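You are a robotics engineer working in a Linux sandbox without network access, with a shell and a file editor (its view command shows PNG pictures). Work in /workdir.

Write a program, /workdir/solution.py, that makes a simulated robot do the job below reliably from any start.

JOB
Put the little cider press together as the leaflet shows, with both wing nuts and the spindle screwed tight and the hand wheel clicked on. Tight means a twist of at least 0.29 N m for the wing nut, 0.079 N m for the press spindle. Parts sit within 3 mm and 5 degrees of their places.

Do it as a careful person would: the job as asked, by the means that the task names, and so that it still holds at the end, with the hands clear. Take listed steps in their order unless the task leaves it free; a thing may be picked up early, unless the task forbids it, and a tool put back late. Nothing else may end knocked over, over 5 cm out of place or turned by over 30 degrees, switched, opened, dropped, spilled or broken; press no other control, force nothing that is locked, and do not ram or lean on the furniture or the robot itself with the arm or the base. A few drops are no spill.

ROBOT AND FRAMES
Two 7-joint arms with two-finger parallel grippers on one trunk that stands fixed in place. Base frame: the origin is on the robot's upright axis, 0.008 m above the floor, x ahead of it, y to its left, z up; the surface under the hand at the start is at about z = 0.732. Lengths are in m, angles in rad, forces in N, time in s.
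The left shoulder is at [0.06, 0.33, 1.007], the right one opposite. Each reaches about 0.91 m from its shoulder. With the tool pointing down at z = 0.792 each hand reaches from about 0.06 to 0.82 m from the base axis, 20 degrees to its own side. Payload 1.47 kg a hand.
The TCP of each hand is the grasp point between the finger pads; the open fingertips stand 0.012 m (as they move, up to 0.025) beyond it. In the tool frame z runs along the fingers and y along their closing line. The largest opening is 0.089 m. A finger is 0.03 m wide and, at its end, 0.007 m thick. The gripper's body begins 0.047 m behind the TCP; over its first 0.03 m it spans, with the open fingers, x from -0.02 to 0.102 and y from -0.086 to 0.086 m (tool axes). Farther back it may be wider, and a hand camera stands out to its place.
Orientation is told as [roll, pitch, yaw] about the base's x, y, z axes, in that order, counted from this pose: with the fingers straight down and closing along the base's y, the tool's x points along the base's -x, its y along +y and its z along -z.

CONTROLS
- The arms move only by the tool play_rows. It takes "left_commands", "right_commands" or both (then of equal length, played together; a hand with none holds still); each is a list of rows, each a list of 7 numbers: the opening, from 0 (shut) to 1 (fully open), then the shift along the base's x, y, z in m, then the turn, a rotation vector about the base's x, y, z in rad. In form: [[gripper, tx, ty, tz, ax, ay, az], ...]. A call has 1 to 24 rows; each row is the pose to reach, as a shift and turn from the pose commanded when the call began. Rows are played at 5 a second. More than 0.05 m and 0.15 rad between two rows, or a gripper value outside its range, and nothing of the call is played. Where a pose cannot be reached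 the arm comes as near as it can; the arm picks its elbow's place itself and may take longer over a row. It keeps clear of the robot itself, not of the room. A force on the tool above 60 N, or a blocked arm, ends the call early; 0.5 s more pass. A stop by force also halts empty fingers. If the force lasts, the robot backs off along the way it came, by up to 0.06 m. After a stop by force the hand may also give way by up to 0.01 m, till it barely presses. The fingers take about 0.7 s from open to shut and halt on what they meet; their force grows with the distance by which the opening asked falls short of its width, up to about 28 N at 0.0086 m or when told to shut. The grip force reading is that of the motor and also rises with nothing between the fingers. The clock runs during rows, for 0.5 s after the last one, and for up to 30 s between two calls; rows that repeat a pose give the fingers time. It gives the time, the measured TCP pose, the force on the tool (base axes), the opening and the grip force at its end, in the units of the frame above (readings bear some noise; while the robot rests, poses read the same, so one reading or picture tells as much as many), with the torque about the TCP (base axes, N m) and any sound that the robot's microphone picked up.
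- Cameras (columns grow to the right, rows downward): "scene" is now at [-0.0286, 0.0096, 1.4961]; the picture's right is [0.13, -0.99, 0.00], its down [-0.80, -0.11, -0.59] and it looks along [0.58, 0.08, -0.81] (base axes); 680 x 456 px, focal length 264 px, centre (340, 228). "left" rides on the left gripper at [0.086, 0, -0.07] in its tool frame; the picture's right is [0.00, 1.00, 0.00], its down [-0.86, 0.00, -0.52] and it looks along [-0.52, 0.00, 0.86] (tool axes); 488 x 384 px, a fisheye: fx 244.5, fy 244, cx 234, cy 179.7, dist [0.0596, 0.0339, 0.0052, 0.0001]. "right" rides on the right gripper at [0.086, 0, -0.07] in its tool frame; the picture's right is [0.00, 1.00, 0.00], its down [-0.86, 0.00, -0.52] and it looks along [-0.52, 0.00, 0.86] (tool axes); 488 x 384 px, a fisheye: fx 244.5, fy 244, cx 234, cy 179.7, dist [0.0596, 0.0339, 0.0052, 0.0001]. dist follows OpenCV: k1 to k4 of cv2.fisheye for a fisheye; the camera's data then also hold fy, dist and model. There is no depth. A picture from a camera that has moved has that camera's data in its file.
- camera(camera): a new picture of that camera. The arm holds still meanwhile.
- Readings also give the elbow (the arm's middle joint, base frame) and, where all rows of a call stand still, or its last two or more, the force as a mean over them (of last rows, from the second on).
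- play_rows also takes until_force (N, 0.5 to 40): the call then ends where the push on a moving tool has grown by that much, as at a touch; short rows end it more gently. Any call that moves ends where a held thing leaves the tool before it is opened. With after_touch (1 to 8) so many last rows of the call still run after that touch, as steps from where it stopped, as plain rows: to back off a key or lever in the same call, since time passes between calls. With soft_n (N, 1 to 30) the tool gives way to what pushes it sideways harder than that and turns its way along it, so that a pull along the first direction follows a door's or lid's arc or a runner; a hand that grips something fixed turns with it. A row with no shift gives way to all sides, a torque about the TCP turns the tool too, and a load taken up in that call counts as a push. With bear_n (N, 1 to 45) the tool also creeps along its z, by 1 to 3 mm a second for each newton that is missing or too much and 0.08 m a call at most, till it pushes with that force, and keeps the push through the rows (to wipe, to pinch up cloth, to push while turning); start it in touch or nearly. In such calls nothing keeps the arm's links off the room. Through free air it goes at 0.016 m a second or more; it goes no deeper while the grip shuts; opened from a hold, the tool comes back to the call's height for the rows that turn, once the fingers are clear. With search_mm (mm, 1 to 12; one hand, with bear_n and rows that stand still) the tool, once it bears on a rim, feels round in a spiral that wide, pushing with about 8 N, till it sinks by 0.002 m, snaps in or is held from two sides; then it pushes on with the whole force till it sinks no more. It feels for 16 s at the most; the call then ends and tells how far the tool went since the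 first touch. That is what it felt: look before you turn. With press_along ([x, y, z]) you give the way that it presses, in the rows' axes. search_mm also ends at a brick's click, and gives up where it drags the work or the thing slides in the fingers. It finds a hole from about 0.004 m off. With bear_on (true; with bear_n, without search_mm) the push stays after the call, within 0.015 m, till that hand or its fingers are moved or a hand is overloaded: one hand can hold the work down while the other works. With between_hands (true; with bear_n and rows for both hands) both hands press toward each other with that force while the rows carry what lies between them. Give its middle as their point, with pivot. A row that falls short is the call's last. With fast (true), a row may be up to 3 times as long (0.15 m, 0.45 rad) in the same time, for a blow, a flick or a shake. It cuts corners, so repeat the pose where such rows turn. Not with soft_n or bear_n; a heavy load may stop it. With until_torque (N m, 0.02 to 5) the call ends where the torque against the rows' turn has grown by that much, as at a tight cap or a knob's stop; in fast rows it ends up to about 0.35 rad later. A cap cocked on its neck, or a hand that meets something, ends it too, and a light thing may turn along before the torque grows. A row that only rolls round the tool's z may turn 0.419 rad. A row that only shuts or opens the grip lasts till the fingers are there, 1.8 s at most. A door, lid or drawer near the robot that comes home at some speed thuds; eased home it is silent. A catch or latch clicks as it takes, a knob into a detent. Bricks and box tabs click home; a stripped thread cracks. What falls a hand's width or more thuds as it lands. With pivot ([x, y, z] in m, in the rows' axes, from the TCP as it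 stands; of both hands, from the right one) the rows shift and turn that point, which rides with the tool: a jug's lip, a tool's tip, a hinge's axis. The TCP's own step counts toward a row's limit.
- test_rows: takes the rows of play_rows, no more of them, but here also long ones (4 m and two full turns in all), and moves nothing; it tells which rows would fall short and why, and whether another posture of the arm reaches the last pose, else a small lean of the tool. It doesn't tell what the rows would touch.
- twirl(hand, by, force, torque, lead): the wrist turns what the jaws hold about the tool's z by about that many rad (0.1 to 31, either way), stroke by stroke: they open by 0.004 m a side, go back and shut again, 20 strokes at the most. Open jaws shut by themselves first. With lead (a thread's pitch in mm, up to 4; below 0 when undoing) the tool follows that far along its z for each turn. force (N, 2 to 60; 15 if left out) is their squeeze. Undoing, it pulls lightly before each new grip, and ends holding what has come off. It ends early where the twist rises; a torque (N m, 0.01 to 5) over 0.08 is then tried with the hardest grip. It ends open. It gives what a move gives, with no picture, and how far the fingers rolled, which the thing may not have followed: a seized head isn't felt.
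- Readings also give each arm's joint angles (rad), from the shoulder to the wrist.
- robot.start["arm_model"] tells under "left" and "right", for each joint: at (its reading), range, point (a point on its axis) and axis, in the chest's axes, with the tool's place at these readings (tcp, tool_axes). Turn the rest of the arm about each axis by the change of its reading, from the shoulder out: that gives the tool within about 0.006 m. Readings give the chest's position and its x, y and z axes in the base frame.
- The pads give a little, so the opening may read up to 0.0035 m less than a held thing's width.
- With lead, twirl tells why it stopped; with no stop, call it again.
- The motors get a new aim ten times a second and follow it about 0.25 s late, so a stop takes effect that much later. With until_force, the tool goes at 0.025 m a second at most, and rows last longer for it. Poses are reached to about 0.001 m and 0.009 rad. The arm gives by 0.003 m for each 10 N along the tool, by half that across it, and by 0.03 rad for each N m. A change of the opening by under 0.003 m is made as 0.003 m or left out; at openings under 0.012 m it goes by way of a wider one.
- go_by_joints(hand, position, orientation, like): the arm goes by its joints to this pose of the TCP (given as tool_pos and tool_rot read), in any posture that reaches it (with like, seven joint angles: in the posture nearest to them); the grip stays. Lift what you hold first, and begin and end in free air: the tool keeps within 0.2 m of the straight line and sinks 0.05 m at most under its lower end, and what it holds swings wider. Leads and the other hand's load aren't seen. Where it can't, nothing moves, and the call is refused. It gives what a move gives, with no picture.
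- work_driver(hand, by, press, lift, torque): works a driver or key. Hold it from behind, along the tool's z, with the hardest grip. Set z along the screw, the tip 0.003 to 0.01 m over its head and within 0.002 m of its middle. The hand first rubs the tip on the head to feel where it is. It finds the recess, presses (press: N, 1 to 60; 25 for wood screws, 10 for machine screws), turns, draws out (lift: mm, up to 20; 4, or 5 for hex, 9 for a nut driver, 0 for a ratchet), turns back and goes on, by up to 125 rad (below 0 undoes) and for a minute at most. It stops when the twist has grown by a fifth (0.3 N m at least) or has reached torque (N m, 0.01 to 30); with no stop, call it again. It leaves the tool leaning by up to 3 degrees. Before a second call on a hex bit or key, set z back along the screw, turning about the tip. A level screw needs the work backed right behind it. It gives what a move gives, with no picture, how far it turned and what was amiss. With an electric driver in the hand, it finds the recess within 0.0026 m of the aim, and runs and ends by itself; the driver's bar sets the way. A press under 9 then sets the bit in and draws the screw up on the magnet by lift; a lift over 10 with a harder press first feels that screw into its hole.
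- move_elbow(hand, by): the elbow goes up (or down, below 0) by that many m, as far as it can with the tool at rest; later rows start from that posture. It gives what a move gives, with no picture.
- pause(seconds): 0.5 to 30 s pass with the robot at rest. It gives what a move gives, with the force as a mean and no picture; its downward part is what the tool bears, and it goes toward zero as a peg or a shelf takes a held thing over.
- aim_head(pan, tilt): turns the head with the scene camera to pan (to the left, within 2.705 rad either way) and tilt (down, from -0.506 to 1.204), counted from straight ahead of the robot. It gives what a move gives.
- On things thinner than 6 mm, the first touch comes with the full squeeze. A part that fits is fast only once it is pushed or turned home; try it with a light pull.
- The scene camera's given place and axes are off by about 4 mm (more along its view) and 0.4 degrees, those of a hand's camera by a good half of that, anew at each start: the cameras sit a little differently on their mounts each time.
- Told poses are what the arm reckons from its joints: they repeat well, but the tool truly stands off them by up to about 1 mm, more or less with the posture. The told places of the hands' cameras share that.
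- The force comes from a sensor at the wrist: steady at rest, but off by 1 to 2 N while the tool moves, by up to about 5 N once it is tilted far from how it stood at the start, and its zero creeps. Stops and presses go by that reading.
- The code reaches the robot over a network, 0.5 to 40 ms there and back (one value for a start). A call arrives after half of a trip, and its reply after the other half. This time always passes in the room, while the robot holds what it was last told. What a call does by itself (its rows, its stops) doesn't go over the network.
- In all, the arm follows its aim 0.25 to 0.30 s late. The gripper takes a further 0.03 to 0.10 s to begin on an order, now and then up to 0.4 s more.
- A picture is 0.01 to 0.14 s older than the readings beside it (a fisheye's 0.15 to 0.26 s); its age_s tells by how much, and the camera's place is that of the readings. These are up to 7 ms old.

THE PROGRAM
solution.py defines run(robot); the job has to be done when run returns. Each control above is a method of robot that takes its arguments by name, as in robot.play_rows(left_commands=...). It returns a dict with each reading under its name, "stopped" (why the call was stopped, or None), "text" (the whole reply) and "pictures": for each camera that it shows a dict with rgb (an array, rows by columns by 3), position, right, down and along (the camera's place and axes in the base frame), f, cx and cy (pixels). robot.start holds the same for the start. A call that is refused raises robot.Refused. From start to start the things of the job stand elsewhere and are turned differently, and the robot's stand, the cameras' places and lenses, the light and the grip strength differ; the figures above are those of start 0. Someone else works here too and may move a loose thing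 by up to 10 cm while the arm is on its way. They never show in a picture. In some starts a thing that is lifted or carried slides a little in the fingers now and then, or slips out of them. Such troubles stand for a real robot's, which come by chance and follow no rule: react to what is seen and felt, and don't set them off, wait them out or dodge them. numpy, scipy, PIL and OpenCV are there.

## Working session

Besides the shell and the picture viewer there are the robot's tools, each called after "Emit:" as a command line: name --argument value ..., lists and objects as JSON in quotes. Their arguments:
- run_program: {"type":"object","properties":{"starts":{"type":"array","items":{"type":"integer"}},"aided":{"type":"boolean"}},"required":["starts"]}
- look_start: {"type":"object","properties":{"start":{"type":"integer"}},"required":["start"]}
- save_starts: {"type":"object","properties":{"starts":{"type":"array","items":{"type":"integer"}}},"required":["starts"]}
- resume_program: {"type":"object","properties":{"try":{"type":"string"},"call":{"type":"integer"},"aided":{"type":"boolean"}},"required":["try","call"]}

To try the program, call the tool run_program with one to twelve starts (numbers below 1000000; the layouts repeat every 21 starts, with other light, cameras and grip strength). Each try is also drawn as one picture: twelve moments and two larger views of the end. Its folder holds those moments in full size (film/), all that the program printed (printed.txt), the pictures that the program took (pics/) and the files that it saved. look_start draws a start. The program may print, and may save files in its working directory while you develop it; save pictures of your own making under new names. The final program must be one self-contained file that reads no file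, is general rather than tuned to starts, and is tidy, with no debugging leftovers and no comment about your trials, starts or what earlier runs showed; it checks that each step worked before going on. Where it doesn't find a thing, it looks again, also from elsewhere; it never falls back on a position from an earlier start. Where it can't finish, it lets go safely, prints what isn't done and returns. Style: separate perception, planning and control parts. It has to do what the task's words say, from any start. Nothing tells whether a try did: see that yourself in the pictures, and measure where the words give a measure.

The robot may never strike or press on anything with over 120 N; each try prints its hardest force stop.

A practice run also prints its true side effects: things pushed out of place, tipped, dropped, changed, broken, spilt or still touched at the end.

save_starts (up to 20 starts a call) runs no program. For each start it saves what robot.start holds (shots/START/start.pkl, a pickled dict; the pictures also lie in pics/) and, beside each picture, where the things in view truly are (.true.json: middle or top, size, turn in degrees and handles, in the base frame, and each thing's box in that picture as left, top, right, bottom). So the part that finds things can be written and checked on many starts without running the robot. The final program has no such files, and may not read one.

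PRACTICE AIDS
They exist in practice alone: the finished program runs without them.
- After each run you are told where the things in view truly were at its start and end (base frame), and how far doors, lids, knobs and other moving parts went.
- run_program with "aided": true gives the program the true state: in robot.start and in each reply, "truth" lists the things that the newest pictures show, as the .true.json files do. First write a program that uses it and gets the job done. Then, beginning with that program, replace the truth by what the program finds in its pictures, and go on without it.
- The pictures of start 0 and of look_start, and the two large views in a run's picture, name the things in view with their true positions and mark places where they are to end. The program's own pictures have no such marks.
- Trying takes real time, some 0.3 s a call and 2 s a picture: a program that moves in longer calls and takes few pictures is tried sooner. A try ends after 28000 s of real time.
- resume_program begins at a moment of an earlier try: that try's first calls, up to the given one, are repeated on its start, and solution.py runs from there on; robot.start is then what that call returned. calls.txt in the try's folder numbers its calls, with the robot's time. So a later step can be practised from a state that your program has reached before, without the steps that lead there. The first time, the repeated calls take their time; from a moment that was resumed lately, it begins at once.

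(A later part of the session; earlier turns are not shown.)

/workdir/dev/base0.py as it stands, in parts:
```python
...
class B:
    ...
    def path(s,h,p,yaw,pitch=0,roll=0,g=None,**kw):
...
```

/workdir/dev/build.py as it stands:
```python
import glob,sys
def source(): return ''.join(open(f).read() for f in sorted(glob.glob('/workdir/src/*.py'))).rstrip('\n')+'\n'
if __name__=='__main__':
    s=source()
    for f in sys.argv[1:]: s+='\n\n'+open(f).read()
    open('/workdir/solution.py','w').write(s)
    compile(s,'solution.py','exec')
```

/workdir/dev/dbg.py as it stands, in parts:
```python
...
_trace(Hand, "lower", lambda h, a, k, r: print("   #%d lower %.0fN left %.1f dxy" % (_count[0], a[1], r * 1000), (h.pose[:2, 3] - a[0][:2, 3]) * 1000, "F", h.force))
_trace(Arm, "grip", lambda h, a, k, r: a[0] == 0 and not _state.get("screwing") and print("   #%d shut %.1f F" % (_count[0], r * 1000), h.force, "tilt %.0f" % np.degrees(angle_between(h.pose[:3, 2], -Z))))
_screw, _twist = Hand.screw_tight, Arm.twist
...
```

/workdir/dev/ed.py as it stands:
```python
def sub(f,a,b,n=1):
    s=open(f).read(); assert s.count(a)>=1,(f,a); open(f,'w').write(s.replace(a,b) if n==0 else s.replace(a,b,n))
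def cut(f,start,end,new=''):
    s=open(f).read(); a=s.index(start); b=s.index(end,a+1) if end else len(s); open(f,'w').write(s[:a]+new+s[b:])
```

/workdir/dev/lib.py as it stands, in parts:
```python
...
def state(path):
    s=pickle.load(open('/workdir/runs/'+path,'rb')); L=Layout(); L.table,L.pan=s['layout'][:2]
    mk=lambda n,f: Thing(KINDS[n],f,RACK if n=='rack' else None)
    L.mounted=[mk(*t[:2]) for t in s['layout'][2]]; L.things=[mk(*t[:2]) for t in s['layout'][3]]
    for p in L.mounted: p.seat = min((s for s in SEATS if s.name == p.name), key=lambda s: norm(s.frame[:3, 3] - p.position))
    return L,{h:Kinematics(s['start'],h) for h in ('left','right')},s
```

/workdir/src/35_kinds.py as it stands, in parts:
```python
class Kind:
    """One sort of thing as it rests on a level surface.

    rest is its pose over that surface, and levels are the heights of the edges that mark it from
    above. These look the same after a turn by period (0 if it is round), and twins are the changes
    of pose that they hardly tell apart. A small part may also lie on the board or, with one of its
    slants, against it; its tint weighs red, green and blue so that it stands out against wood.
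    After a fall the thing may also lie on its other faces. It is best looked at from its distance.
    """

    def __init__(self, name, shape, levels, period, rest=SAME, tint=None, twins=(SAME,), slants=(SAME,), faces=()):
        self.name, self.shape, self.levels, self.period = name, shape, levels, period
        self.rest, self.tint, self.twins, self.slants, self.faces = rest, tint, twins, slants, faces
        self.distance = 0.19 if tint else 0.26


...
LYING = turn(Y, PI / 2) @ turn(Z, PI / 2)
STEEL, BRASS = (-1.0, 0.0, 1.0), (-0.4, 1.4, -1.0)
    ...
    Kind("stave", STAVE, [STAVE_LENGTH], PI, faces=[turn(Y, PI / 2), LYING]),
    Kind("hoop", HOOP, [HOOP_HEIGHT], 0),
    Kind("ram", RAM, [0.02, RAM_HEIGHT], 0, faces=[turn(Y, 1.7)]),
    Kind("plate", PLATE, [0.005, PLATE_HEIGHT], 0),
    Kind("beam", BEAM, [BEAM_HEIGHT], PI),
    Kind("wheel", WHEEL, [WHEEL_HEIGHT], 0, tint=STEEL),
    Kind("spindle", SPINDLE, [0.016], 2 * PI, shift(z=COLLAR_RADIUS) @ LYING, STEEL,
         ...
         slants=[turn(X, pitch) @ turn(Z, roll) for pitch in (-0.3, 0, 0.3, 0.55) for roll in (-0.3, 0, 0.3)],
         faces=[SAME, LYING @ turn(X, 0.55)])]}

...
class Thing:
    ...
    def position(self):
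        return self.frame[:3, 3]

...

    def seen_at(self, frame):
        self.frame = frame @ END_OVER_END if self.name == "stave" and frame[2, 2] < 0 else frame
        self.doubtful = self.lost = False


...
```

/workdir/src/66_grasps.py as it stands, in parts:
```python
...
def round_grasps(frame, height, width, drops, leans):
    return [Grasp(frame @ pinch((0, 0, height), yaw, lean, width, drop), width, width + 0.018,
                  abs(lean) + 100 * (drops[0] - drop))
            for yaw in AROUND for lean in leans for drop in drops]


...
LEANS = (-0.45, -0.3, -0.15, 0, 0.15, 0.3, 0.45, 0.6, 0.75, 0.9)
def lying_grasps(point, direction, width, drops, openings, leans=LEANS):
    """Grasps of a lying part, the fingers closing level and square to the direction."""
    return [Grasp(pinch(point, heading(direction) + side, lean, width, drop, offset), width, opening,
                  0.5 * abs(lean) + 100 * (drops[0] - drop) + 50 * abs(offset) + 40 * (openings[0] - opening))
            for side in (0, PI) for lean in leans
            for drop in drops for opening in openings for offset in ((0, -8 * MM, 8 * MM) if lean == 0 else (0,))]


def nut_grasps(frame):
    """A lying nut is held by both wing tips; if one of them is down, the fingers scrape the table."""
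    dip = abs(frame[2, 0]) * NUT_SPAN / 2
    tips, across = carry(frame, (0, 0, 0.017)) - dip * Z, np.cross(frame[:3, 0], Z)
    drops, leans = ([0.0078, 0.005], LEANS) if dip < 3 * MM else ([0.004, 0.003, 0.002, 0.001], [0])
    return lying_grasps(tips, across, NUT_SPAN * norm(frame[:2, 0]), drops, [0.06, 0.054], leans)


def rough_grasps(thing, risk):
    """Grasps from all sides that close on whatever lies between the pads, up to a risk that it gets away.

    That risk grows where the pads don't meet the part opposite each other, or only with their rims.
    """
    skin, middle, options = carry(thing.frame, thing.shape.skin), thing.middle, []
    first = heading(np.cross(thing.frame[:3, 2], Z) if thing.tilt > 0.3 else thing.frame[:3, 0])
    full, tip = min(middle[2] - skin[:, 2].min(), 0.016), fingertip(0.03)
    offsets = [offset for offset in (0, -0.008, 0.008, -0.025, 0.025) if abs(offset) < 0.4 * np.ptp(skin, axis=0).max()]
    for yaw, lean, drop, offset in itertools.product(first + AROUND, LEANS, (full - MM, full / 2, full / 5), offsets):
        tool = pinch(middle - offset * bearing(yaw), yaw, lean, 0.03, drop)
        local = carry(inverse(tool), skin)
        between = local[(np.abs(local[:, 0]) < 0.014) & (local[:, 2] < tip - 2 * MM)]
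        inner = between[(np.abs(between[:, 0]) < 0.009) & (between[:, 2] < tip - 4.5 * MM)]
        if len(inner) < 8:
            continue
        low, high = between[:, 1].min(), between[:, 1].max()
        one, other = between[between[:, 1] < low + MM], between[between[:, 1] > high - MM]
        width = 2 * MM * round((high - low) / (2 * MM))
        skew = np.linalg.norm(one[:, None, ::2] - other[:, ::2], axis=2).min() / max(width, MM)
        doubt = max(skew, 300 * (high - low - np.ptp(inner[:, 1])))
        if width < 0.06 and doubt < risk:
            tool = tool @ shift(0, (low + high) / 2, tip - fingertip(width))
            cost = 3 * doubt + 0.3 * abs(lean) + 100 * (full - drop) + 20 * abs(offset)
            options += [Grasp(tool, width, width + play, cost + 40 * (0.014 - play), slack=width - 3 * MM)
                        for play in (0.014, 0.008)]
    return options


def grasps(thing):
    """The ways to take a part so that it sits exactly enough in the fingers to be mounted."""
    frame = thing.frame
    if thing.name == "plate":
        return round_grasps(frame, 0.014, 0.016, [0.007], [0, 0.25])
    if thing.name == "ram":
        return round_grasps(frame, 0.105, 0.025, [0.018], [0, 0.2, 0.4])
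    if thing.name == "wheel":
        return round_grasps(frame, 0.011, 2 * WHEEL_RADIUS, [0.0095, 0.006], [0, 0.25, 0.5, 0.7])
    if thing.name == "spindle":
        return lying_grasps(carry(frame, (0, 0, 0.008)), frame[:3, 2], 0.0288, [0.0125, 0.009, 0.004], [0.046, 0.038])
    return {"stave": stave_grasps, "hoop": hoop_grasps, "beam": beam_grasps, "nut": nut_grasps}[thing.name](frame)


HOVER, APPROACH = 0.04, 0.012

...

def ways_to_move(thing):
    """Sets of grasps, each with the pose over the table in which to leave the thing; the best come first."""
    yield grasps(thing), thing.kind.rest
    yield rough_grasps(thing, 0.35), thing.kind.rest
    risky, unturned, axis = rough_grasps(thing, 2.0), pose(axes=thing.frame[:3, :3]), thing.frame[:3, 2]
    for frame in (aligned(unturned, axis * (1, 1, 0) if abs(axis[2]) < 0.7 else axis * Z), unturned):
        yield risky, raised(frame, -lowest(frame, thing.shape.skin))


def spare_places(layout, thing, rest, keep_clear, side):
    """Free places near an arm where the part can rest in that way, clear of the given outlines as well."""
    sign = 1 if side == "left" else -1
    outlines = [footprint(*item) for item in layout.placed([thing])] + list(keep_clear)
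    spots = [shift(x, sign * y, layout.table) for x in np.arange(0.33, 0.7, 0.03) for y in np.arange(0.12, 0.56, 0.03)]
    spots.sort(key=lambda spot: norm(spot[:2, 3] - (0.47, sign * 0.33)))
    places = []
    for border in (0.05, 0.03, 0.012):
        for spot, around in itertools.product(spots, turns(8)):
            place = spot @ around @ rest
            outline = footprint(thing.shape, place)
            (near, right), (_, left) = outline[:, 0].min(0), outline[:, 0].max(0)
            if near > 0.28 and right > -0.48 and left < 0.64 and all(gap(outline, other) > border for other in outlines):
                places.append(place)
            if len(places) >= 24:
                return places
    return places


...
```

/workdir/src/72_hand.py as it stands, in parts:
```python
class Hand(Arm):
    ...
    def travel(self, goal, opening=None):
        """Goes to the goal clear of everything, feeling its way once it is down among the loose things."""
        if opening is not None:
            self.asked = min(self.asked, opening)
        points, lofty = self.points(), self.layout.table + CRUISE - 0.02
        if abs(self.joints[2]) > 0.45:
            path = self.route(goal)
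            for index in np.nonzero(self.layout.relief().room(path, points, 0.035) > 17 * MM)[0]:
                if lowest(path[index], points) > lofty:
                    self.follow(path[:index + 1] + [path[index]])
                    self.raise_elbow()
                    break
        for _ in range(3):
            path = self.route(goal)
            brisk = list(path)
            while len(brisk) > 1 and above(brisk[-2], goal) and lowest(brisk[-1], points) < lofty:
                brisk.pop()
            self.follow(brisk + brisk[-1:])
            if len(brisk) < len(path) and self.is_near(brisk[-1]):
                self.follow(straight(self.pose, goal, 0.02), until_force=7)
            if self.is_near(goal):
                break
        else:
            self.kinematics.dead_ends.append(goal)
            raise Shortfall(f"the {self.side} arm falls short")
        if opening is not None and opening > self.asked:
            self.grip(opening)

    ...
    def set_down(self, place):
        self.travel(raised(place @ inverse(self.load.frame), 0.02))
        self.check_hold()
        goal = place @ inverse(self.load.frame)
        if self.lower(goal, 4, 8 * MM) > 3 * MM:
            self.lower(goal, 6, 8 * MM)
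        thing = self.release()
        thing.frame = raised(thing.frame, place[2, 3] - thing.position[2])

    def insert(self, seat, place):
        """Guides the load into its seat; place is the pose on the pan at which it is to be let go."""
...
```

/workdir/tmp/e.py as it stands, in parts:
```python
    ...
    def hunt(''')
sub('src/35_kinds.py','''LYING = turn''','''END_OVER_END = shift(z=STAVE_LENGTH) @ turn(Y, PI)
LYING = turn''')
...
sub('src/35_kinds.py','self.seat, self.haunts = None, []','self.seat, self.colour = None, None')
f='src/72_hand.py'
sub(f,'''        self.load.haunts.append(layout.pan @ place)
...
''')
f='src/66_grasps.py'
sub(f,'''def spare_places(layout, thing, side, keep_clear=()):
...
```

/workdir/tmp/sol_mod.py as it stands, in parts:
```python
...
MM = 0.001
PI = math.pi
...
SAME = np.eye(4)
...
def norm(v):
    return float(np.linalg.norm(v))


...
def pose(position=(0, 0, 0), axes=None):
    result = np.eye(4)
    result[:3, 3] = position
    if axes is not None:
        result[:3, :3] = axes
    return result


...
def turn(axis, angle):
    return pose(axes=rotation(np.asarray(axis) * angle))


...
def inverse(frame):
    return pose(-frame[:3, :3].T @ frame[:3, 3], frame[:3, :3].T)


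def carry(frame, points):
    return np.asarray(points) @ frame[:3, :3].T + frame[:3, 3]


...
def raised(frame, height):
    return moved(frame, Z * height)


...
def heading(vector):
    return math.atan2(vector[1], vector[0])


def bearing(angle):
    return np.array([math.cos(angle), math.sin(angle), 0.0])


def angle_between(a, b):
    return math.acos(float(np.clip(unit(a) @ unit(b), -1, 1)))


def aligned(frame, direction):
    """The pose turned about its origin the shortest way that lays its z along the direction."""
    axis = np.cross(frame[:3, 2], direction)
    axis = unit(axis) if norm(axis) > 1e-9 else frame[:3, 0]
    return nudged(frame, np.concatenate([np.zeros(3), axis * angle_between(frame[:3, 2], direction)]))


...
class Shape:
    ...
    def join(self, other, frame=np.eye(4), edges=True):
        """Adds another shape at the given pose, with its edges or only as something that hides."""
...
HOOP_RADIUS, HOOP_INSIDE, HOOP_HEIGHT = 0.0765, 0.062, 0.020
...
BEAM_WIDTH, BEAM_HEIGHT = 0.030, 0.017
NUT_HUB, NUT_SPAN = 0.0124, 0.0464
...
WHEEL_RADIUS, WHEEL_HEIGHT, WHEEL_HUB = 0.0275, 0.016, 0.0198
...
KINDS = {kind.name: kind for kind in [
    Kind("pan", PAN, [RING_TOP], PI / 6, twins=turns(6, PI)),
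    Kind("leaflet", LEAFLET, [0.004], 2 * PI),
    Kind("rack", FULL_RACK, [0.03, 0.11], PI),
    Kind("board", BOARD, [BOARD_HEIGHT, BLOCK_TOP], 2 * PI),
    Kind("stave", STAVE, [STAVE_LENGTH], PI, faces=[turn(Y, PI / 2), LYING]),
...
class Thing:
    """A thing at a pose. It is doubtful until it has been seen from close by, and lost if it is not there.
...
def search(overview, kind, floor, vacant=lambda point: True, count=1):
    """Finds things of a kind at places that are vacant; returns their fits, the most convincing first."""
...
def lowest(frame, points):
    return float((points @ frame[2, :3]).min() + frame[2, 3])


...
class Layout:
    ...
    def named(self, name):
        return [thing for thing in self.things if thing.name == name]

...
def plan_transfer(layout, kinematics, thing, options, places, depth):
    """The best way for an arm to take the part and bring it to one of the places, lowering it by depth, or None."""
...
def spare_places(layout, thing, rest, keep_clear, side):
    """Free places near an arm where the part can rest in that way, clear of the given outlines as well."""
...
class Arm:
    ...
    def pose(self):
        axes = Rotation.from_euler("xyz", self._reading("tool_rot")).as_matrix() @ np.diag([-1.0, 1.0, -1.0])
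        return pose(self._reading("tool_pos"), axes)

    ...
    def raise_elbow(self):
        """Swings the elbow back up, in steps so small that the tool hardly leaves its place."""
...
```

View /workdir/tmp/a.png

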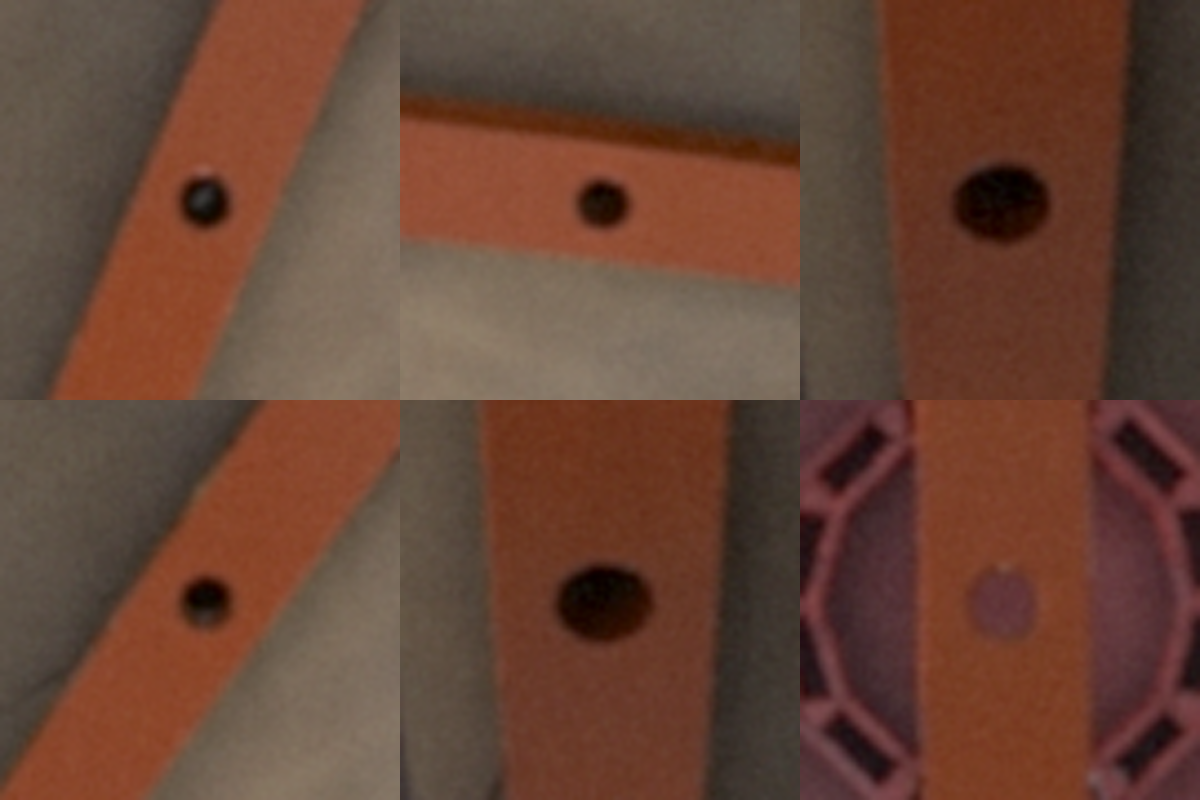

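```bash
cd /workdir && cat > tmp/t31.py <<'E'
import glob,re,collections
rows=[]; tot=collections.Counter(); sl=collections.Counter()
for r in sorted(glob.glob('/workdir/runs/0[23]*')):
    if int(r.split('/')[-1][:3])<26: continue
    try: L=open(r+'/printed.txt').read().split('\n')
    except: continue
    step=''
    for i,l in enumerate(L):
        if l.startswith('=='): step=l
        m=re.search(r'#(\d+) shut ([\d.]+) .*tilt (\d+)',l)
        if m and 'mounting' in step:
            name=step.split('mounting the ')[1].split()[0]
            out='ok'
            for k in L[i+1:]:
                if k.startswith('==') or ' shut ' in k: break
                if 'DROP' in k: out='drop'; break
                if 'slipped' in k: out='SLIP'; break
                if 'did not get' in k: out='miss'; break
                if 'set down' in k: out='down'; break
            tot[name]+=1; sl[name]+=out=='SLIP'
            if name=='nut': rows.append((float(m[2]),int(m[3]),out,r.split('/')[-1].replace('start',''),m[1]))
            elif out=='SLIP': print(name,r.split('/')[-1],m[1])
print(tot,sl)
rows.sort()
print(' '.join('%.1f/%d%s'%(w,t,'' if o=='ok' else ':'+o+('@%s#%s'%(r,n) if o=='SLIP' else '')) for w,t,o,r,n in rows))
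E
python3 tmp/t31.py; sed -n '/^def nut_shape/,/^def spindle/p' src/30_models.py; grep -n "^NUT_SPAN\|NUT_SPAN" src/30_models.py | head -2
```

```text
stave 032_start36 363
plate 032_start38 95
wheel 032_start38 1027
beam 032_start40 512
stave 032_start44 143
stave 034_start42 381
hoop 035_start39 597
spindle 035_start50 772
stave 035_start52 348
beam 036_start52 437
Counter({'stave': 276, 'nut': 75, 'beam': 40, 'plate': 28, 'spindle': 27, 'hoop': 21, 'wheel': 19, 'ram': 18}) Counter({'nut': 5, 'stave': 4, 'beam': 2, 'spindle': 1, 'plate': 1, 'hoop': 1, 'wheel': 1, 'ram': 0})
0.0/0:miss 0.0/0:miss 11.9/9 12.0/9:down 12.0/17:drop 12.0/18:SLIP@036_39#260 12.0/18:down 12.0/18:down 12.3/0 16.0/17:down 17.2/34:down 18.0/18:down 18.4/0:down 22.4/8 22.6/8:down 22.8/0 22.8/9 22.8/25:down 43.2/34:SLIP@035_49#514 43.2/34:drop 44.8/0:SLIP@036_49#203 44.8/0:SLIP@036_49#280 44.8/0 44.8/0 44.8/0 44.8/0 44.8/0 44.8/0 44.9/0:SLIP@036_39#332 44.9/0:down 44.9/0:down 44.9/0:down 44.9/0 44.9/0 44.9/0 44.9/0 45.2/0:down 45.5/0 45.5/0 45.5/0 45.5/8 45.5/17 45.6/0:drop 45.6/0 45.6/0 45.6/0 45.6/0 45.8/26 45.9/8 45.9/9 45.9/9 45.9/17 45.9/17 45.9/26 45.9/34 46.0/0 46.0/0 46.0/0 46.0/0 46.0/0 46.0/8:down 46.0/8:down 46.0/8 46.0/9:drop 46.0/9 46.0/17 46.0/18:down 46.0/25 46.0/26 46.0/26 46.0/26 46.0/26 46.0/43:down 46.1/0 46.1/17
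def nut_shape():
    """Origin in the middle of the underside, z along the thread, x through both wings."""
    wing = np.array([(8.7, 2.4), (17.0, 3.7), (23.2, 14.3), (22.2, 23.1), (13.8, 23.2), (8.3, 13.9)]) * MM
    shape = Shape(1.6 * MM).cylinder(0.009, 0, NUT_HUB)
    for angle in (0, PI):
        shape.join(Shape(1.6 * MM).prism(wing, -0.002, 0.002), turn(Z, angle) @ turn(X, PI / 2))
    return shape


def spindle_shape():
123:NUT_HUB, NUT_SPAN = 0.0124, 0.0464
```

```bash
cd /workdir && cat tmp/c.py; python3 tmp/c.py 036_start49 202 210 | cut -c1-200; python3 tmp/c.py 036_start49 279 286 | cut -c1-200; python3 tmp/c.py 036_start39 331 335 | cut -c1-200; grep -n "v020[0-9]r\|v027[0-9]r\|v028[0-6]r" runs/036_start49/printed.txt | cut -c1-150
```

```text
import sys; sys.path.insert(0,'/workdir/tmp'); sys.path.insert(0,'/workdir/dev')
from t16 import *
run,a,b=sys.argv[1:4]
for r in recs(f'/workdir/runs/{run}/calls.pk'):
    if int(a)<=r[0]<=int(b): print(r[0],r[1][0],r[2],{k:(len(v) if 'commands' in k else v) for k,v in r[3].items() if k not in('like','position','orientation')},(r[4][:3,3]*1000).round(1),'z',r[4][:3,2].round(2),'F',r[6],'w %.1f'%(r[8]*1000),r[5].round(1) if len(sys.argv)>4 else '',str(r[9])[:70],[l[:150] for l in r[10] if not l.startswith(('truth','stopped'))])
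202 r play_rows {'right_commands': 12, 'until_force': 5} [ 458.4 -299.9  764.3] z [ 0.  0. -1.] F [0.  0.4 0. ] w 59.6  None []
203 r play_rows {'right_commands': 4} [ 458.6 -299.6  765.2] z [ 0.  0. -1.] F [-0.6  0.3  2.7] w 44.8  None []
204 r play_rows {'right_commands': 3} [ 458.4 -299.8  794.3] z [ 0.  0. -1.] F [ 0.3  0.3 -0.4] w 44.8  None []
205 r play_rows {'right_commands': 24} [ 456.8 -199.1 1021.5] z [-0.49  0.3  -0.82] F [ 0.7 -0.2 -0.6] w 44.8  None []
206 r play_rows {'right_commands': 24} [ 454.3  -57.7 1021.6] z [-0.85  0.52 -0.12] F [ 1.5 -2.1 -1.3] w 44.8  None []
207 r play_rows {'right_commands': 5} [454.1 -39.4 981.7] z [-0.85  0.52 -0.01] F [ 1.7 -2.3 -1.4] w 44.8  None []
209 r play_rows {'right_commands': 2} [455.3 -40.  974.1] z [-0.86  0.51 -0.04] F [ 1.8 -2.2 -1.4] w 44.8  None []
210 r play_rows {'right_commands': 13, 'until_force': 5} [454.9 -39.8 965.3] z [-0.86  0.52 -0.03] F [-0.6 -1.1 -1. ] w 17.2  stopped in row 7 (right hand): the held thing left the tool; the comma []
279 r play_rows {'right_commands': 12, 'until_force': 5} [ 459.  -298.4  764.2] z [-0. -0. -1.] F [-0.1  0.1  0.1] w 59.6  None []
280 r play_rows {'right_commands': 4} [ 459.1 -298.1  765.3] z [ 0.  0. -1.] F [-0.8  0.4  2.7] w 44.8  None []
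281 r play_rows {'right_commands': 3} [ 458.1 -298.1  793.8] z [ 0.  0. -1.] F [-0.1  0.2 -0.4] w 44.8  None []
282 r play_rows {'right_commands': 24} [ 438.5 -113.3 1001.6] z [ 0.83 -0.25 -0.49] F [ 0.1 -0.5 -1.3] w 44.8  None []
283 r play_rows {'right_commands': 10} [428.4 -27.  982.3] z [ 0.96 -0.28 -0.02] F [ 0.4 -1.3 -2.3] w 44.8  None []
285 r play_rows {'right_commands': 2} [424.7 -27.6 970.3] z [ 0.95 -0.3  -0.01] F [ 0.5 -1.6 -1.8] w 44.8  None []
286 r play_rows {'right_commands': 2} [424.8 -27.7 970.5] z [ 0.95 -0.3  -0.02] F [ 0.5 -1.3 -2. ] w 16.4  stopped in row 1 (right hand): the held thing left the tool; the comma []
331 r play_rows {'right_commands': 12, 'until_force': 5} [ 463.8 -360.9  762.6] z [ 0.01 -0.   -1.  ] F [-0.1  0.9  0. ] w 60.1  None []
332 r play_rows {'right_commands': 4} [ 464.  -361.   762.8] z [ 0.01  0.   -1.  ] F [-1.   0.6  2.7] w 44.9  None []
333 r play_rows {'right_commands': 3} [ 464.3 -360.6  791.9] z [ 0.01 -0.   -1.  ] F [-0.1  0.6 -0.5] w 44.9  None []
334 r play_rows {'right_commands': 24} [ 435.4  -47.8 1038.9] z [ 0.78  0.1  -0.62] F [-0.1  0.5 -0.4] w 44.9  None []
335 r play_rows {'right_commands': 15} [413.9 187.4 979.1] z [0.99 0.14 0.  ] F [-0.3  0.4 -0.5] w 14.4  stopped in row 15 (right hand): the held thing left the tool; the comm []
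88:   fit_resting nut v0200r sup 0.61 n 141 at [ 473.5 -292.2  750. ] d [ 0.4 -0.2  0.6] [ 1.1 -1.5  0.6]
91:   fit_held  v0208r sup 0.56 n 123 at [-17.   -0.4  15.8] d [-0.4 -0.2  0.5] [0.  1.6 0.1]
92:   fit_press  v0208r sup 0.46 n 307 at [441.7  71.9 740.5] d [ 1.  -0.7 -0.6] [0. 0. 0.]
128:   fit_closely nut v0267r v0272r sup 0.62 n 275 at [ 475.5 -294.2  750.4] d [-5.5  5.8  0.2] [-16.8  -0.5  11.8]
129:   fit_resting nut v0276r sup 0.73 n 145 at [ 475.5 -294.3  750. ] d [ 0.  -0.1 -0.3] [-0.2  0.1  0.1]
132:   fit_held  v0284r sup 0.61 n 129 at [15.1  0.1 16.7] d [-1.7  0.1  1.4] [ 0.   0.4 -0.2]
133:   fit_press  v0284r sup 0.58 n 110 at [441.3  72.6 739.3] d [-0.5  0.7 -1.8] [ 0.   0.  -0.6]
```

```bash
cd /workdir && for r in runs/*_start28 runs/*_start7; do echo $r $(grep -c "screwing the spindle" $r/printed.txt) $(grep -E "put together|Not done" $r/printed.txt | cut -c1-80); done; echo; python3 - <<'E'
import glob,collections
ok=collections.defaultdict(list)
for r in sorted(glob.glob('/workdir/runs/0*')):
    try: t=open(r+'/printed.txt').read()
    except: continue
    if 'screwing the spindle' in t: ok[int(r.split('start')[-1])%21].append(r.split('/')[-1].replace('_start',':'))
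print(dict(sorted(ok.items())))
E
cat src/10_geometry.py | grep -A7 "^def aligned\|^def lowest\|^def level_change\|^def turn(" | head -50; grep -n "^def lowest" -A3 src/*.py
```

```text
runs/025_start28 1 Not done: mounting the nut; screwing the nut tight; mounting the spindle; screwi
runs/007_start7 0

{0: ['023:0', '032:42'], 1: ['023:1', '032:43'], 2: ['025:23', '032:44'], 3: ['025:24', '032:45'], 4: ['025:25', '035:46'], 5: ['025:26', '031:26', '035:47'], 6: ['025:27', '035:48'], 7: ['025:28', '035:49'], 8: ['025:29', '035:50', '036:50'], 9: ['025:30', '035:51'], 10: ['025:31', '035:52'], 11: ['025:32'], 12: ['025:33', '032:54'], 13: ['025:34'], 14: ['032:35'], 15: ['032:36'], 16: ['032:37'], 17: ['032:38'], 18: ['032:39', '035:39', '036:39'], 19: ['032:40'], 20: ['032:41']}
def turn(axis, angle):
    return pose(axes=rotation(np.asarray(axis) * angle))


def flat(position, yaw=0.0):
    """Level pose with the given heading."""
    return pose(position, rotation(Z * yaw))

--
def level_change(start, end):
    """The level part of the motion from start to end, to be applied to what goes with it."""
    twist = difference(start, end) * (1, 1, 0, 0, 0, 1)
    return nudged(start, twist) @ inverse(start)


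def heading(vector):
    return math.atan2(vector[1], vector[0])
--
def aligned(frame, direction):
    """The pose turned about its origin the shortest way that lays its z along the direction."""
    axis = np.cross(frame[:3, 2], direction)
    axis = unit(axis) if norm(axis) > 1e-9 else frame[:3, 0]
    return nudged(frame, np.concatenate([np.zeros(3), axis * angle_between(frame[:3, 2], direction)]))


def tool_pose(position, yaw=0.0, lean=0.0):
src/62_routes.py:98:def lowest(frame, points):
src/62_routes.py-99-    return float((points @ frame[2, :3]).min() + frame[2, 3])
src/62_routes.py-100-
src/62_routes.py-101-
```

```bash
cd /workdir && python3 - <<'E'
import glob,collections,re
ok=collections.defaultdict(list)
for r in sorted(glob.glob('/workdir/runs/0*')):
    try: t=open(r+'/printed.txt').read()
    except: continue
    if re.search(r'== #\d+ screwing the spindle',t): ok[int(r.split('start')[-1])%21].append(r.split('/')[-1].replace('_start',':'))
print(dict(sorted(ok.items()))); print('never:',[k for k in range(21) if k not in ok])
E
cat src/52_hunt.py; cat dev/ed.py
```

```text
{0: ['023:0', '032:42'], 1: ['023:1', '032:43'], 3: ['032:45'], 4: ['025:25', '035:46'], 5: ['031:26', '035:47'], 6: ['035:48'], 8: ['036:50'], 9: ['035:51'], 10: ['025:31', '035:52'], 11: ['025:32'], 12: ['032:54'], 14: ['032:35'], 16: ['032:37'], 17: ['032:38'], 18: ['036:39'], 19: ['032:40'], 20: ['032:41']}
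never: [2, 7, 13, 15]
MURK = 24


def colour_of(view, shape, frame):
    """The logarithm of the colour in which the picture shows a thing."""
    points = carry(frame, shape.core)
    shown = view.shows(points)
    pixels = view.project(points[shown] if shown.any() else points)
    return np.median(np.log(np.abs(view.sample(view.rgb, pixels[None])[0]) + MURK), axis=0)


@functools.lru_cache(maxsize=None)
def aspects(shape, count=26):
    """Directions all round a shape, and for each a few edge points seen from there, with a step along their edges."""
    directions = Rotation.random(300, random_state=0).apply(Z)
    samples = []
    for eye in shape.middle + 0.28 * directions:
        points = shape.seen_from(eye)
        shown = np.nonzero(~shape.hides(points, eye))[0]
        rarity = np.cumsum(np.sum(np.abs(shape.tangents[shown] @ shape.tangents[shown].T) > 0.9, axis=1) ** -0.5)
        shown = shown[np.searchsorted(rarity, (np.arange(count) + 0.5) / count * rarity[-1])]
        samples.append(np.vstack([points[shown], points[shown] + MM * shape.tangents[shown]]) - shape.middle)
    return directions, np.array(samples)


class Clues:
    """What a picture shows of a missing part: its colour and edges, where no known thing accounts for them."""

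    BINS = 12

    def __init__(self, view, colour, known, fellows):
        self.view = view
        image = np.log(cv2.GaussianBlur(view.rgb, (0, 0), 0.8) + MURK)
        self.likeness = np.exp(-120 * (image - colour).var(2) - 1.4 * (image - colour).mean(2) ** 2)
        share = np.ones_like(self.likeness)
        for hull in fellows.hulls:
            cv2.fillConvexPoly(share, cv2.convexHull(np.round(view.project(hull)).astype(np.int32)), 0.3)
        self.likeness *= cv2.erode(share, np.ones((3, 3)))
        slope = np.sum((cv2.Sobel(image, -1, 1, 0) + 1j * cv2.Sobel(image, -1, 0, 1)) ** 2, axis=2)
        strength = np.abs(slope) / (np.abs(slope) + 8 * np.median(np.abs(slope)) + 0.02)
        turned = np.angle(-slope) - (np.arange(self.BINS) * 2 * PI / self.BINS)[:, None, None]
        edges = strength * np.maximum(np.cos(turned), 0) ** 4
        points = known.seen_from(view.eye)
        shown = ~known.hides(points, view.eye) & view.shows(points)
        explained = np.zeros(edges.shape, bool)
        explained[self._index(view.project(points[shown]), view.project((points + MM * known.tangents)[shown]))] = True
        edges[ndimage.maximum_filter(explained, (3, 7, 7), mode=("wrap", "nearest", "nearest"))] = 0
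        self.edges = {reach: ndimage.gaussian_filter(ndimage.maximum_filter(edges, (1, reach, reach)), (0, reach / 4, reach / 4))
                      for reach in (3, 5, 9)}

    def _index(self, pixels, ahead=None):
        """The rows and columns of the pixels, after the bins of the directions in which their edges run."""
        height, width = self.likeness.shape
        cells = np.clip(np.round(pixels), 0, (width - 1, height - 1)).astype(int)
        if ahead is None:
            return cells[..., 1], cells[..., 0]
        way = ahead - pixels
        bins = np.round(np.arctan2(way[..., 1], way[..., 0]) * self.BINS / PI).astype(int) % self.BINS
        return bins, cells[..., 1], cells[..., 0]

    def colour_scores(self, places):
        return self.likeness[self._index(self.view.project(places))].mean(1) * self.view.shows(places.mean(1), True)

    def edge_scores(self, shape, axes, middles, reach):
        directions, samples = aspects(shape)
        nearest = np.argmax(((self.view.eye - middles)[:, None] @ axes)[:, 0] @ directions.T, axis=1)
        pixels = self.view.project(samples[nearest] @ axes.transpose(0, 2, 1) + middles[:, None])
        return self.edges[reach][self._index(*np.split(pixels, 2, axis=1))].mean(1)


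class Hunt:
    """The search for a part that may lie in any way: many poses are drawn, and the likeliest are improved."""

    def __init__(self, views, thing, known, fellows, relief):
        self.kind, self.shape, self.relief = thing.kind, thing.shape, relief
        self.clues = [Clues(view, thing.colour, known, fellows) for view in views]
        self.dice = np.random.default_rng(0)
        self.rim = self.dice.choice(self.shape.skin, 40, replace=False) - self.shape.middle

    def scores(self, axes, middles, reach):
        """From 0 to 1, how well the pictures bear out each pose, allowing edges to be off by about reach pixels."""
        places = (self.shape.core - self.shape.middle) @ axes.transpose(0, 2, 1) + middles[:, None]
        scores = np.array([clues.colour_scores(places) for clues in self.clues])
        scores *= np.mean(places[..., 2] > self.relief.heights(places) - 4 * MM, axis=1) ** 2
        likely = scores.mean(0) > 0.1
        scores = np.sqrt(scores) * likely
        axes, middles = axes[likely], middles[likely]
        scores[:, likely] *= [clues.edge_scores(self.shape, axes, middles, reach) for clues in self.clues]
        scores[:, likely] *= np.clip(1.4 - 50 * self.hover(axes, middles), 0.3, 1)
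        return scores.mean(0)

    def hover(self, axes, middles):
        """How far each pose is over whatever could bear it."""
        places = self.rim @ axes.transpose(0, 2, 1) + middles[:, None]
        return (places[..., 2] - self.relief.heights(places)).min(1)

    def draw(self, low, high, count):
        """Poses between two corners on the table, half of them level and none upside down, whose lowest points rest on something."""
        dice, faces = self.dice, np.array([self.kind.rest, *self.kind.faces])[:, :3, :3]
        level = Rotation.from_rotvec(dice.uniform(-PI, PI, (count // 2, 1)) * Z).as_matrix() @ dice.choice(faces, count // 2)
        axes = np.concatenate([level, Rotation.random(count // 2, random_state=dice).as_matrix()])
        axes[axes[:, 2, 2] < -0.55] *= (1, -1, -1)
        middles = np.hstack([dice.uniform(low, high, (count, 2)), np.zeros((count, 1))])
        floors = self.relief.heights(middles + (axes @ dice.choice(self.shape.core - self.shape.middle, count)[..., None])[..., 0])
        middles[:, 2] = floors - (axes[:, 2] @ (np.vstack(self.shape.hulls) - self.shape.middle).T).min(1)
        return axes, middles

    def improve(self, axes, middles, reach, step):
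        """For each pose the best of it and some others close by."""
        radius = np.linalg.norm(self.shape.core - self.shape.middle, axis=1).max()
        changes = self.dice.normal(0, step, (len(axes), 30, 6)) * (self.dice.random((len(axes), 30, 6)) < 0.4)
        changes[:, 0] = 0
        changes[:, 20:] *= 4
        middles = middles[:, None] + changes[..., :3] @ axes.transpose(0, 2, 1)
        axes = axes[:, None] @ Rotation.from_rotvec(changes[..., 3:].reshape(-1, 3) / radius).as_matrix().reshape(-1, 30, 3, 3)
        scores = self.scores(axes.reshape(-1, 3, 3), middles.reshape(-1, 3), reach).reshape(-1, 30)
        best = np.arange(len(axes)), scores.argmax(1)
        return axes[best], middles[best], scores[best]

    @staticmethod
    def leaders(middles, scores, count, crowd):
        """The numbers of the best poses, with no more than a crowd of them from any one patch of the table."""
        order = np.argsort(-scores)[:20000]
        patches, ranks = np.floor(middles[order, :2] / 0.06) @ (1, 1000), np.zeros(len(order))
        for patch in np.unique(patches):
            ranks[patches == patch] = np.arange(np.sum(patches == patch))
        return order[ranks < crowd][:count]

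    def run(self, centre, radius):
        """The likeliest poses around a point on the table, each with its score; the best comes first."""
        lots = [self.draw(centre[:2] - radius, centre[:2] + radius, 20000) for _ in range(math.ceil(60 * radius))]
        scores = np.concatenate([self.scores(*lot, 9) for lot in lots])
        axes, middles = (np.concatenate(column) for column in zip(*lots))
        for rounds, count, reach, step in ((2, 600, 9, 3), (3, 300, 9, 3), (4, 150, 5, 2), (5, 80, 3, 1)):
            for _ in range(rounds):
                best = self.leaders(middles, scores, count, count // 3)
                axes, middles, scores = self.improve(axes[best], middles[best], reach, step * MM)
        return [(pose(middles[best], axes[best]) @ pose(-self.shape.middle), scores[best])
                for best in self.leaders(middles, scores, 3, 1)]

def sub(f,a,b,n=1):
    s=open(f).read(); assert s.count(a)>=1,(f,a); open(f,'w').write(s.replace(a,b) if n==0 else s.replace(a,b,n))
def cut(f,start,end,new=''):
    s=open(f).read(); a=s.index(start); b=s.index(end,a+1) if end else len(s); open(f,'w').write(s[:a]+new+s[b:])
```

```bash
cd /workdir && cp -r src tmp/src_036 && python3 - <<'E'
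import sys; sys.path.insert(0,'dev')
from ed import *
f='src/35_kinds.py'
sub(f,'''    After a fall the thing may also lie on its other faces. It is best looked at from its distance.
    """

    def __init__(self, name, shape, levels, period, rest=SAME, tint=None, twins=(SAME,), slants=(SAME,), faces=()):
        self.name, self.shape, self.levels, self.period = name, shape, levels, period
        self.rest, self.tint, self.twins, self.slants, self.faces = rest, tint, twins, slants, faces
''','''    After a fall the thing may also lie on its other faces. Let go at a tilt of up to tipping, it
    comes to stand upright. It is best looked at from its distance.
    """

    def __init__(self, name, shape, levels, period, rest=SAME, tint=None, twins=(SAME,), slants=(SAME,), faces=(),
                 tipping=0.0):
        self.name, self.shape, self.levels, self.period, self.rest = name, shape, levels, period, rest
        self.tint, self.twins, self.slants, self.faces, self.tipping = tint, twins, slants, faces, tipping
''')
sub(f,'[HOOP_HEIGHT], 0),','[HOOP_HEIGHT], 0, tipping=1.0),')
sub(f,'faces=[turn(Y, 1.7)]),','faces=[turn(Y, 1.7)], tipping=0.7),')
sub(f,'PLATE_HEIGHT], 0),','PLATE_HEIGHT], 0, tipping=1.0),')
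sub(f,'[BEAM_HEIGHT], PI),','[BEAM_HEIGHT], PI, faces=[turn(X, PI / 2)], tipping=0.92),')
sub(f,'0, tint=STEEL),','0, tint=STEEL, faces=[LYING], tipping=0.9),')
sub(f,'faces=[SAME, LYING @ turn(X, 0.55)])','faces=[SAME, LYING @ turn(X, 0.55)], tipping=0.55)')
f='src/66_grasps.py'
cut(f,'def nut_grasps','def rough_grasps','''def nut_grasps(frame, shallow):
    """A nut is held by both wing tips; if one of them is down, that takes a shallow grasp which scrapes the table."""
    dip = abs(frame[2, 0]) * NUT_SPAN / 2
    tips, across = carry(frame, (0, 0, 0.017)) - dip * Z, np.cross(frame[:3, 0], Z)
    drops, leans = [0.0078] + [0.005] * shallow, LEANS
    if dip > 3 * MM:
        drops, leans = [0.004, 0.003, 0.002, 0.001] * shallow, [0]
    elif frame[2, 2] > 0.9:
        drops = [0.012, 0.008]
    return lying_grasps(tips, across, NUT_SPAN * norm(frame[:2, 0]), drops, [0.06, 0.054], leans)


''')
cut(f,'def grasps(thing)','HOVER, APPROACH','''def grasps(thing, shallow=False):
    """The ways to take a part so that it sits exactly in the fingers; shallow ones are good for a short way only."""
    frame = thing.frame
    if thing.name == "plate":
        return round_grasps(frame, 0.014, 0.016, [0.007], [0, 0.25])
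    if thing.name == "ram":
        return round_grasps(frame, 0.105, 0.025, [0.018], [0, 0.2, 0.4])
    if thing.name == "wheel":
        return round_grasps(frame, 0.011, 2 * WHEEL_RADIUS, [0.0095, 0.006], [0, 0.25, 0.5, 0.7])
    if thing.name == "spindle":
        return lying_grasps(carry(frame, (0, 0, 0.008)), frame[:3, 2], 0.0288, [0.0125, 0.009, 0.004], [0.046, 0.038])
    if thing.name == "nut":
        return nut_grasps(frame, shallow)
    return {"stave": stave_grasps, "hoop": hoop_grasps, "beam": beam_grasps}[thing.name](frame)


''')
cut(f,'def ways_to_move','def spare_places','''def ways_to_move(thing):
    """Sets of grasps, each with the pose over the table in which to let the thing go; the best come first."""
    axis, tipping = thing.frame[:3, 2], thing.kind.tipping
    level = bearing(heading(axis))

    def resting(direction):
        frame = aligned(pose(axes=thing.frame[:3, :3]), direction)
        return raised(frame, -lowest(frame, thing.shape.skin))

    rests = [resting(Z + math.tan(share * tipping) * level) for share in (0, 0.4, 0.7, 1)] if tipping else [thing.kind.rest]
    exact = grasps(thing, shallow=True)
    yield from itertools.product([exact], rests)
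    yield from itertools.product([rough_grasps(thing, 0.35)], rests)
    yield from itertools.product([exact, rough_grasps(thing, 2.0)], map(resting, (level if abs(axis[2]) < 0.7 else axis * Z, axis)))


''')
f='src/72_hand.py'
sub(f,'''        thing.frame = raised(thing.frame, place[2, 3] - thing.position[2])
''','''        thing.frame = raised(thing.frame, place[2, 3] - thing.position[2])
        thing.tip_upright()
''')
f='src/35_kinds.py'
sub(f,'''    def seen_at(self, frame):''','''    def tip_upright(self):
        """Takes a thing that was let go at a slight tilt to have tipped upright about its lowest point."""
        if self.tilt < 1.2 * self.kind.tipping:
            foot = pose(min(carry(self.frame, self.shape.skin), key=lambda point: point[2]), self.frame[:3, :3])
            self.frame = aligned(foot, Z) @ inverse(foot) @ self.frame

    def seen_at(self, frame):''')
f='src/72_hand.py'
sub(f,'''                    self.raise_elbow()
''','''                    with contextlib.suppress(Trouble):
                        self.raise_elbow()
''')
E
cat tmp/t22.py; grep -n "^def state" -A22 dev/lib.py; head -12 dev/lib.py
```

```text
import sys; sys.path.insert(0,'/workdir/tmp'); sys.path.insert(0,'/workdir/dev')
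from t20 import *
def cases():
    for run,tag,(table,pan,mounted,things),name,frame in pickle.load(open('/workdir/tmp/dropcases.pk','rb')):
        K=state(sorted(glob.glob(f'/workdir/runs/{run}/state*.pk'))[1][14:])[1]
        L=Layout(); L.table,L.pan=table,pan
        mk=lambda n,f: Thing(KINDS[n],f,RACK if n=='rack' else None)
        L.mounted=[mk(*t) for t in mounted]; L.things=[mk(*t) for t in things]; t=mk(name,frame); L.things.append(t)
        yield run+':'+tag,L,K,t
    L,K,s=state('032_start39/state0746.pk'); yield 'nut39',L,K,L.named('nut')[0]
if __name__=='__main__':
  for n,L,K,t in cases():
    t0=time.time(); p=plans(L,K,t)
    print(n,(t.middle-L.table*Z)*1000,'x',t.frame[:3,0],'z',t.frame[:3,2],p,'%.1fs'%(time.time()-t0))
    if not p:
        o=rough_grasps(t,2); tools=[g.tool for g in o]
        r1=grasp_room(L.relief(), tools, [g.opening for g in o]); r2=grasp_room(L.relief([t]), tools, [g.width for g in o]); r3=grasp_room(L.relief([t]), tools, [g.opening for g in o])
        print('  n',len(o),'room',(r1>=0).sum(),(r2>=0).sum(),(r3>=0).sum(),*[(s,(K[s].ease(tools)>0).sum(),(rate_grasps(L,K[s],t,o)>-9).sum()) for s in K])
        print('  nb',[x.name for x in neighbours(L,t)])
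81:def state(path):
82-    s=pickle.load(open('/workdir/runs/'+path,'rb')); L=Layout(); L.table,L.pan=s['layout'][:2]
83-    mk=lambda n,f: Thing(KINDS[n],f,RACK if n=='rack' else None)
84-    L.mounted=[mk(*t[:2]) for t in s['layout'][2]]; L.things=[mk(*t[:2]) for t in s['layout'][3]]
85-    for p in L.mounted: p.seat = min((s for s in SEATS if s.name == p.name), key=lambda s: norm(s.frame[:3, 3] - p.position))
86-    return L,{h:Kinematics(s['start'],h) for h in ('left','right')},s
import sys,pickle,glob,os,json,time; sys.path.insert(0,'/workdir/dev')
import build
open('/workdir/tmp/sol_mod.py','w').write(build.source()); sys.path.insert(0,'/workdir/tmp')
from sol_mod import *
from rect import tile
np.set_printoptions(precision=2,suppress=True,linewidth=170)
def rpy_pose(p,r): return pose(p,Rotation.from_euler('xyz',r).as_matrix()@np.diag([-1.,1,-1]))
NOM=pose((0.086,0,-0.07),np.array([[0,1,0],[-.8566,0,-.516],[-.516,0,.8566]]).T)
def load(f,corr=np.eye(4),opening=None):
    d=pickle.load(open(f,'rb')); r=d.get('read',{}); tool=None; op=None; h=None
    if d.get('model')=='fisheye':
        if 'left_tool_pos' in r:
```

```bash
cd /workdir && cat > tmp/t32.py <<'E'
import sys; sys.path.insert(0,'/workdir/tmp'); sys.path.insert(0,'/workdir/dev')
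from lib import *
def how(L,K,t):
    t0=time.time()
    for i,(o,rest) in enumerate(ways_to_move(t)):
        for side in (('left','right') if t.position[1]>0 else ('right','left')):
            p=plan_transfer(L,K[side],t,o,spare_places(L,t,rest,(),side),0.01)
            if p:
                T=p.place@inverse(t.frame)@p.grasp.tool
                return 'tier %d %s w%.0f lean %.0f -> %.0f (y %.0f) tilt %.0f at %s sc %.1f %.0fs'%(i,side[0],p.grasp.width*1000,np.degrees(angle_between(p.grasp.tool[:3,2],-Z)),np.degrees(angle_between(T[:3,2],-Z)),np.degrees(np.arcsin(T[2,1])),np.degrees(angle_between(p.place[:3,2],Z)),p.place[:2,3],p.score,time.time()-t0)
    return 'NONE %.0fs'%(time.time()-t0)
if __name__=='__main__':
    L,K,s=state('036_start49/state0125.pk')
    def put(name,x,y,axes):
        k=KINDS[name]; f=pose((x,y,0),axes[:3,:3]); f=raised(f,L.table-lowest(f,k.shape.skin)); t=Thing(k,f); L.things.append(t)
        print(name,x,y,'tilt %.0f'%np.degrees(t.tilt),'direct',len(grasps(t)),how(L,K,t),flush=True); L.things.remove(t)
    for yaw in (0,1.5,3,4.5): put('nut',.48,-.3,turn(Z,yaw)@LYING@turn(Z,.3))
    for yaw in (0,1.5,3): put('nut',.8,-.35,turn(Z,yaw)@LYING@turn(Z,.3))
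    for yaw in (0,1.5,3): put('nut',.5,-.35,turn(Z,yaw)@LYING@turn(X,.55))
    put('nut',.5,-.35,SAME)
    for yaw in (0,1.5): put('beam',.5,-.3,turn(Z,yaw)@turn(X,PI/2))
    put('wheel',.5,-.3,LYING); put('wheel',.5,-.3,turn(X,2.8)); put('ram',.45,-.3,turn(Y,1.7)); put('spindle',.5,-.3,LYING)
    for t in L.named('nut'): print(t.frame[2],len(grasps(t)),how(L,K,t))
E
python3 tmp/t32.py
```

```text
nut 0.48 -0.3 tilt 90 direct 0 tier 2 r w44 lean 0 -> 68 (y -0) tilt 22 at [ 0.48 -0.3 ] sc 4.8 1s
nut 0.48 -0.3 tilt 90 direct 0 tier 2 r w44 lean 0 -> 68 (y -0) tilt 22 at [ 0.48 -0.3 ] sc 4.7 1s
nut 0.48 -0.3 tilt 90 direct 0 tier 8 r w44 lean 0 -> 0 (y -0) tilt 90 at [ 0.51 -0.3 ] sc 5.0 6s
nut 0.48 -0.3 tilt 90 direct 0 tier 2 r w44 lean 0 -> 68 (y -0) tilt 22 at [ 0.45 -0.33] sc 4.7 1s
nut 0.8 -0.35 tilt 90 direct 0 tier 7 r w14 lean 17 -> 74 (y 25) tilt 32 at [ 0.42 -0.33] sc 4.5 4s
nut 0.8 -0.35 tilt 90 direct 0 tier 10 r w38 lean 26 -> 26 (y 0) tilt 90 at [ 0.48 -0.3 ] sc 5.3 6s
nut 0.8 -0.35 tilt 90 direct 0 tier 8 r w44 lean 0 -> 0 (y -0) tilt 90 at [ 0.51 -0.3 ] sc 4.3 5s
nut 0.5 -0.35 tilt 122 direct 48 tier 11 r w22 lean 26 -> 26 (y 0) tilt 122 at [ 0.45 -0.33] sc 2.2 6s
nut 0.5 -0.35 tilt 122 direct 48 tier 8 r w46 lean 9 -> 40 (y -0) tilt 90 at [ 0.48 -0.3 ] sc 4.1 5s
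nut 0.5 -0.35 tilt 122 direct 48 tier 3 l w46 lean 52 -> 38 (y -0) tilt 32 at [0.45 0.27] sc 3.7 2s
nut 0.5 -0.35 tilt 0 direct 96 tier 4 r w18 lean 9 -> 9 (y 0) tilt 0 at [ 0.48 -0.3 ] sc 5.4 2s
beam 0.5 -0.3 tilt 90 direct 24 tier 7 r w18 lean 9 -> 38 (y 37) tilt 53 at [ 0.42 -0.3 ] sc 4.2 7s
beam 0.5 -0.3 tilt 90 direct 24 tier 7 l w18 lean 34 -> 49 (y -37) tilt 53 at [0.33 0.42] sc 4.5 8s
wheel 0.5 -0.3 tilt 90 direct 192 tier 5 r w56 lean 26 -> 44 (y -0) tilt 21 at [ 0.45 -0.3 ] sc 5.4 5s
wheel 0.5 -0.3 tilt 160 direct 192 tier 10 r w54 lean 26 -> 6 (y 0) tilt 180 at [ 0.45 -0.3 ] sc 5.5 13s
ram 0.45 -0.3 tilt 97 direct 72 tier 4 r w26 lean 17 -> 80 (y -0) tilt 0 at [ 0.45 -0.27] sc 5.2 5s
spindle 0.5 -0.3 tilt 90 direct 144 tier 0 r w29 lean 9 -> 9 (y 0) tilt 90 at [ 0.45 -0.3 ] sc 6.0 0s
[0.   1.   0.02 0.75] 48 tier 10 r w44 lean 26 -> 25 (y -1) tilt 90 at [ 0.48 -0.3 ] sc 5.5 6s
[ 0.01  1.   -0.05  0.75] 48 tier 1 r w46 lean 52 -> 29 (y 0) tilt 13 at [ 0.45 -0.3 ] sc 4.4 1s
```

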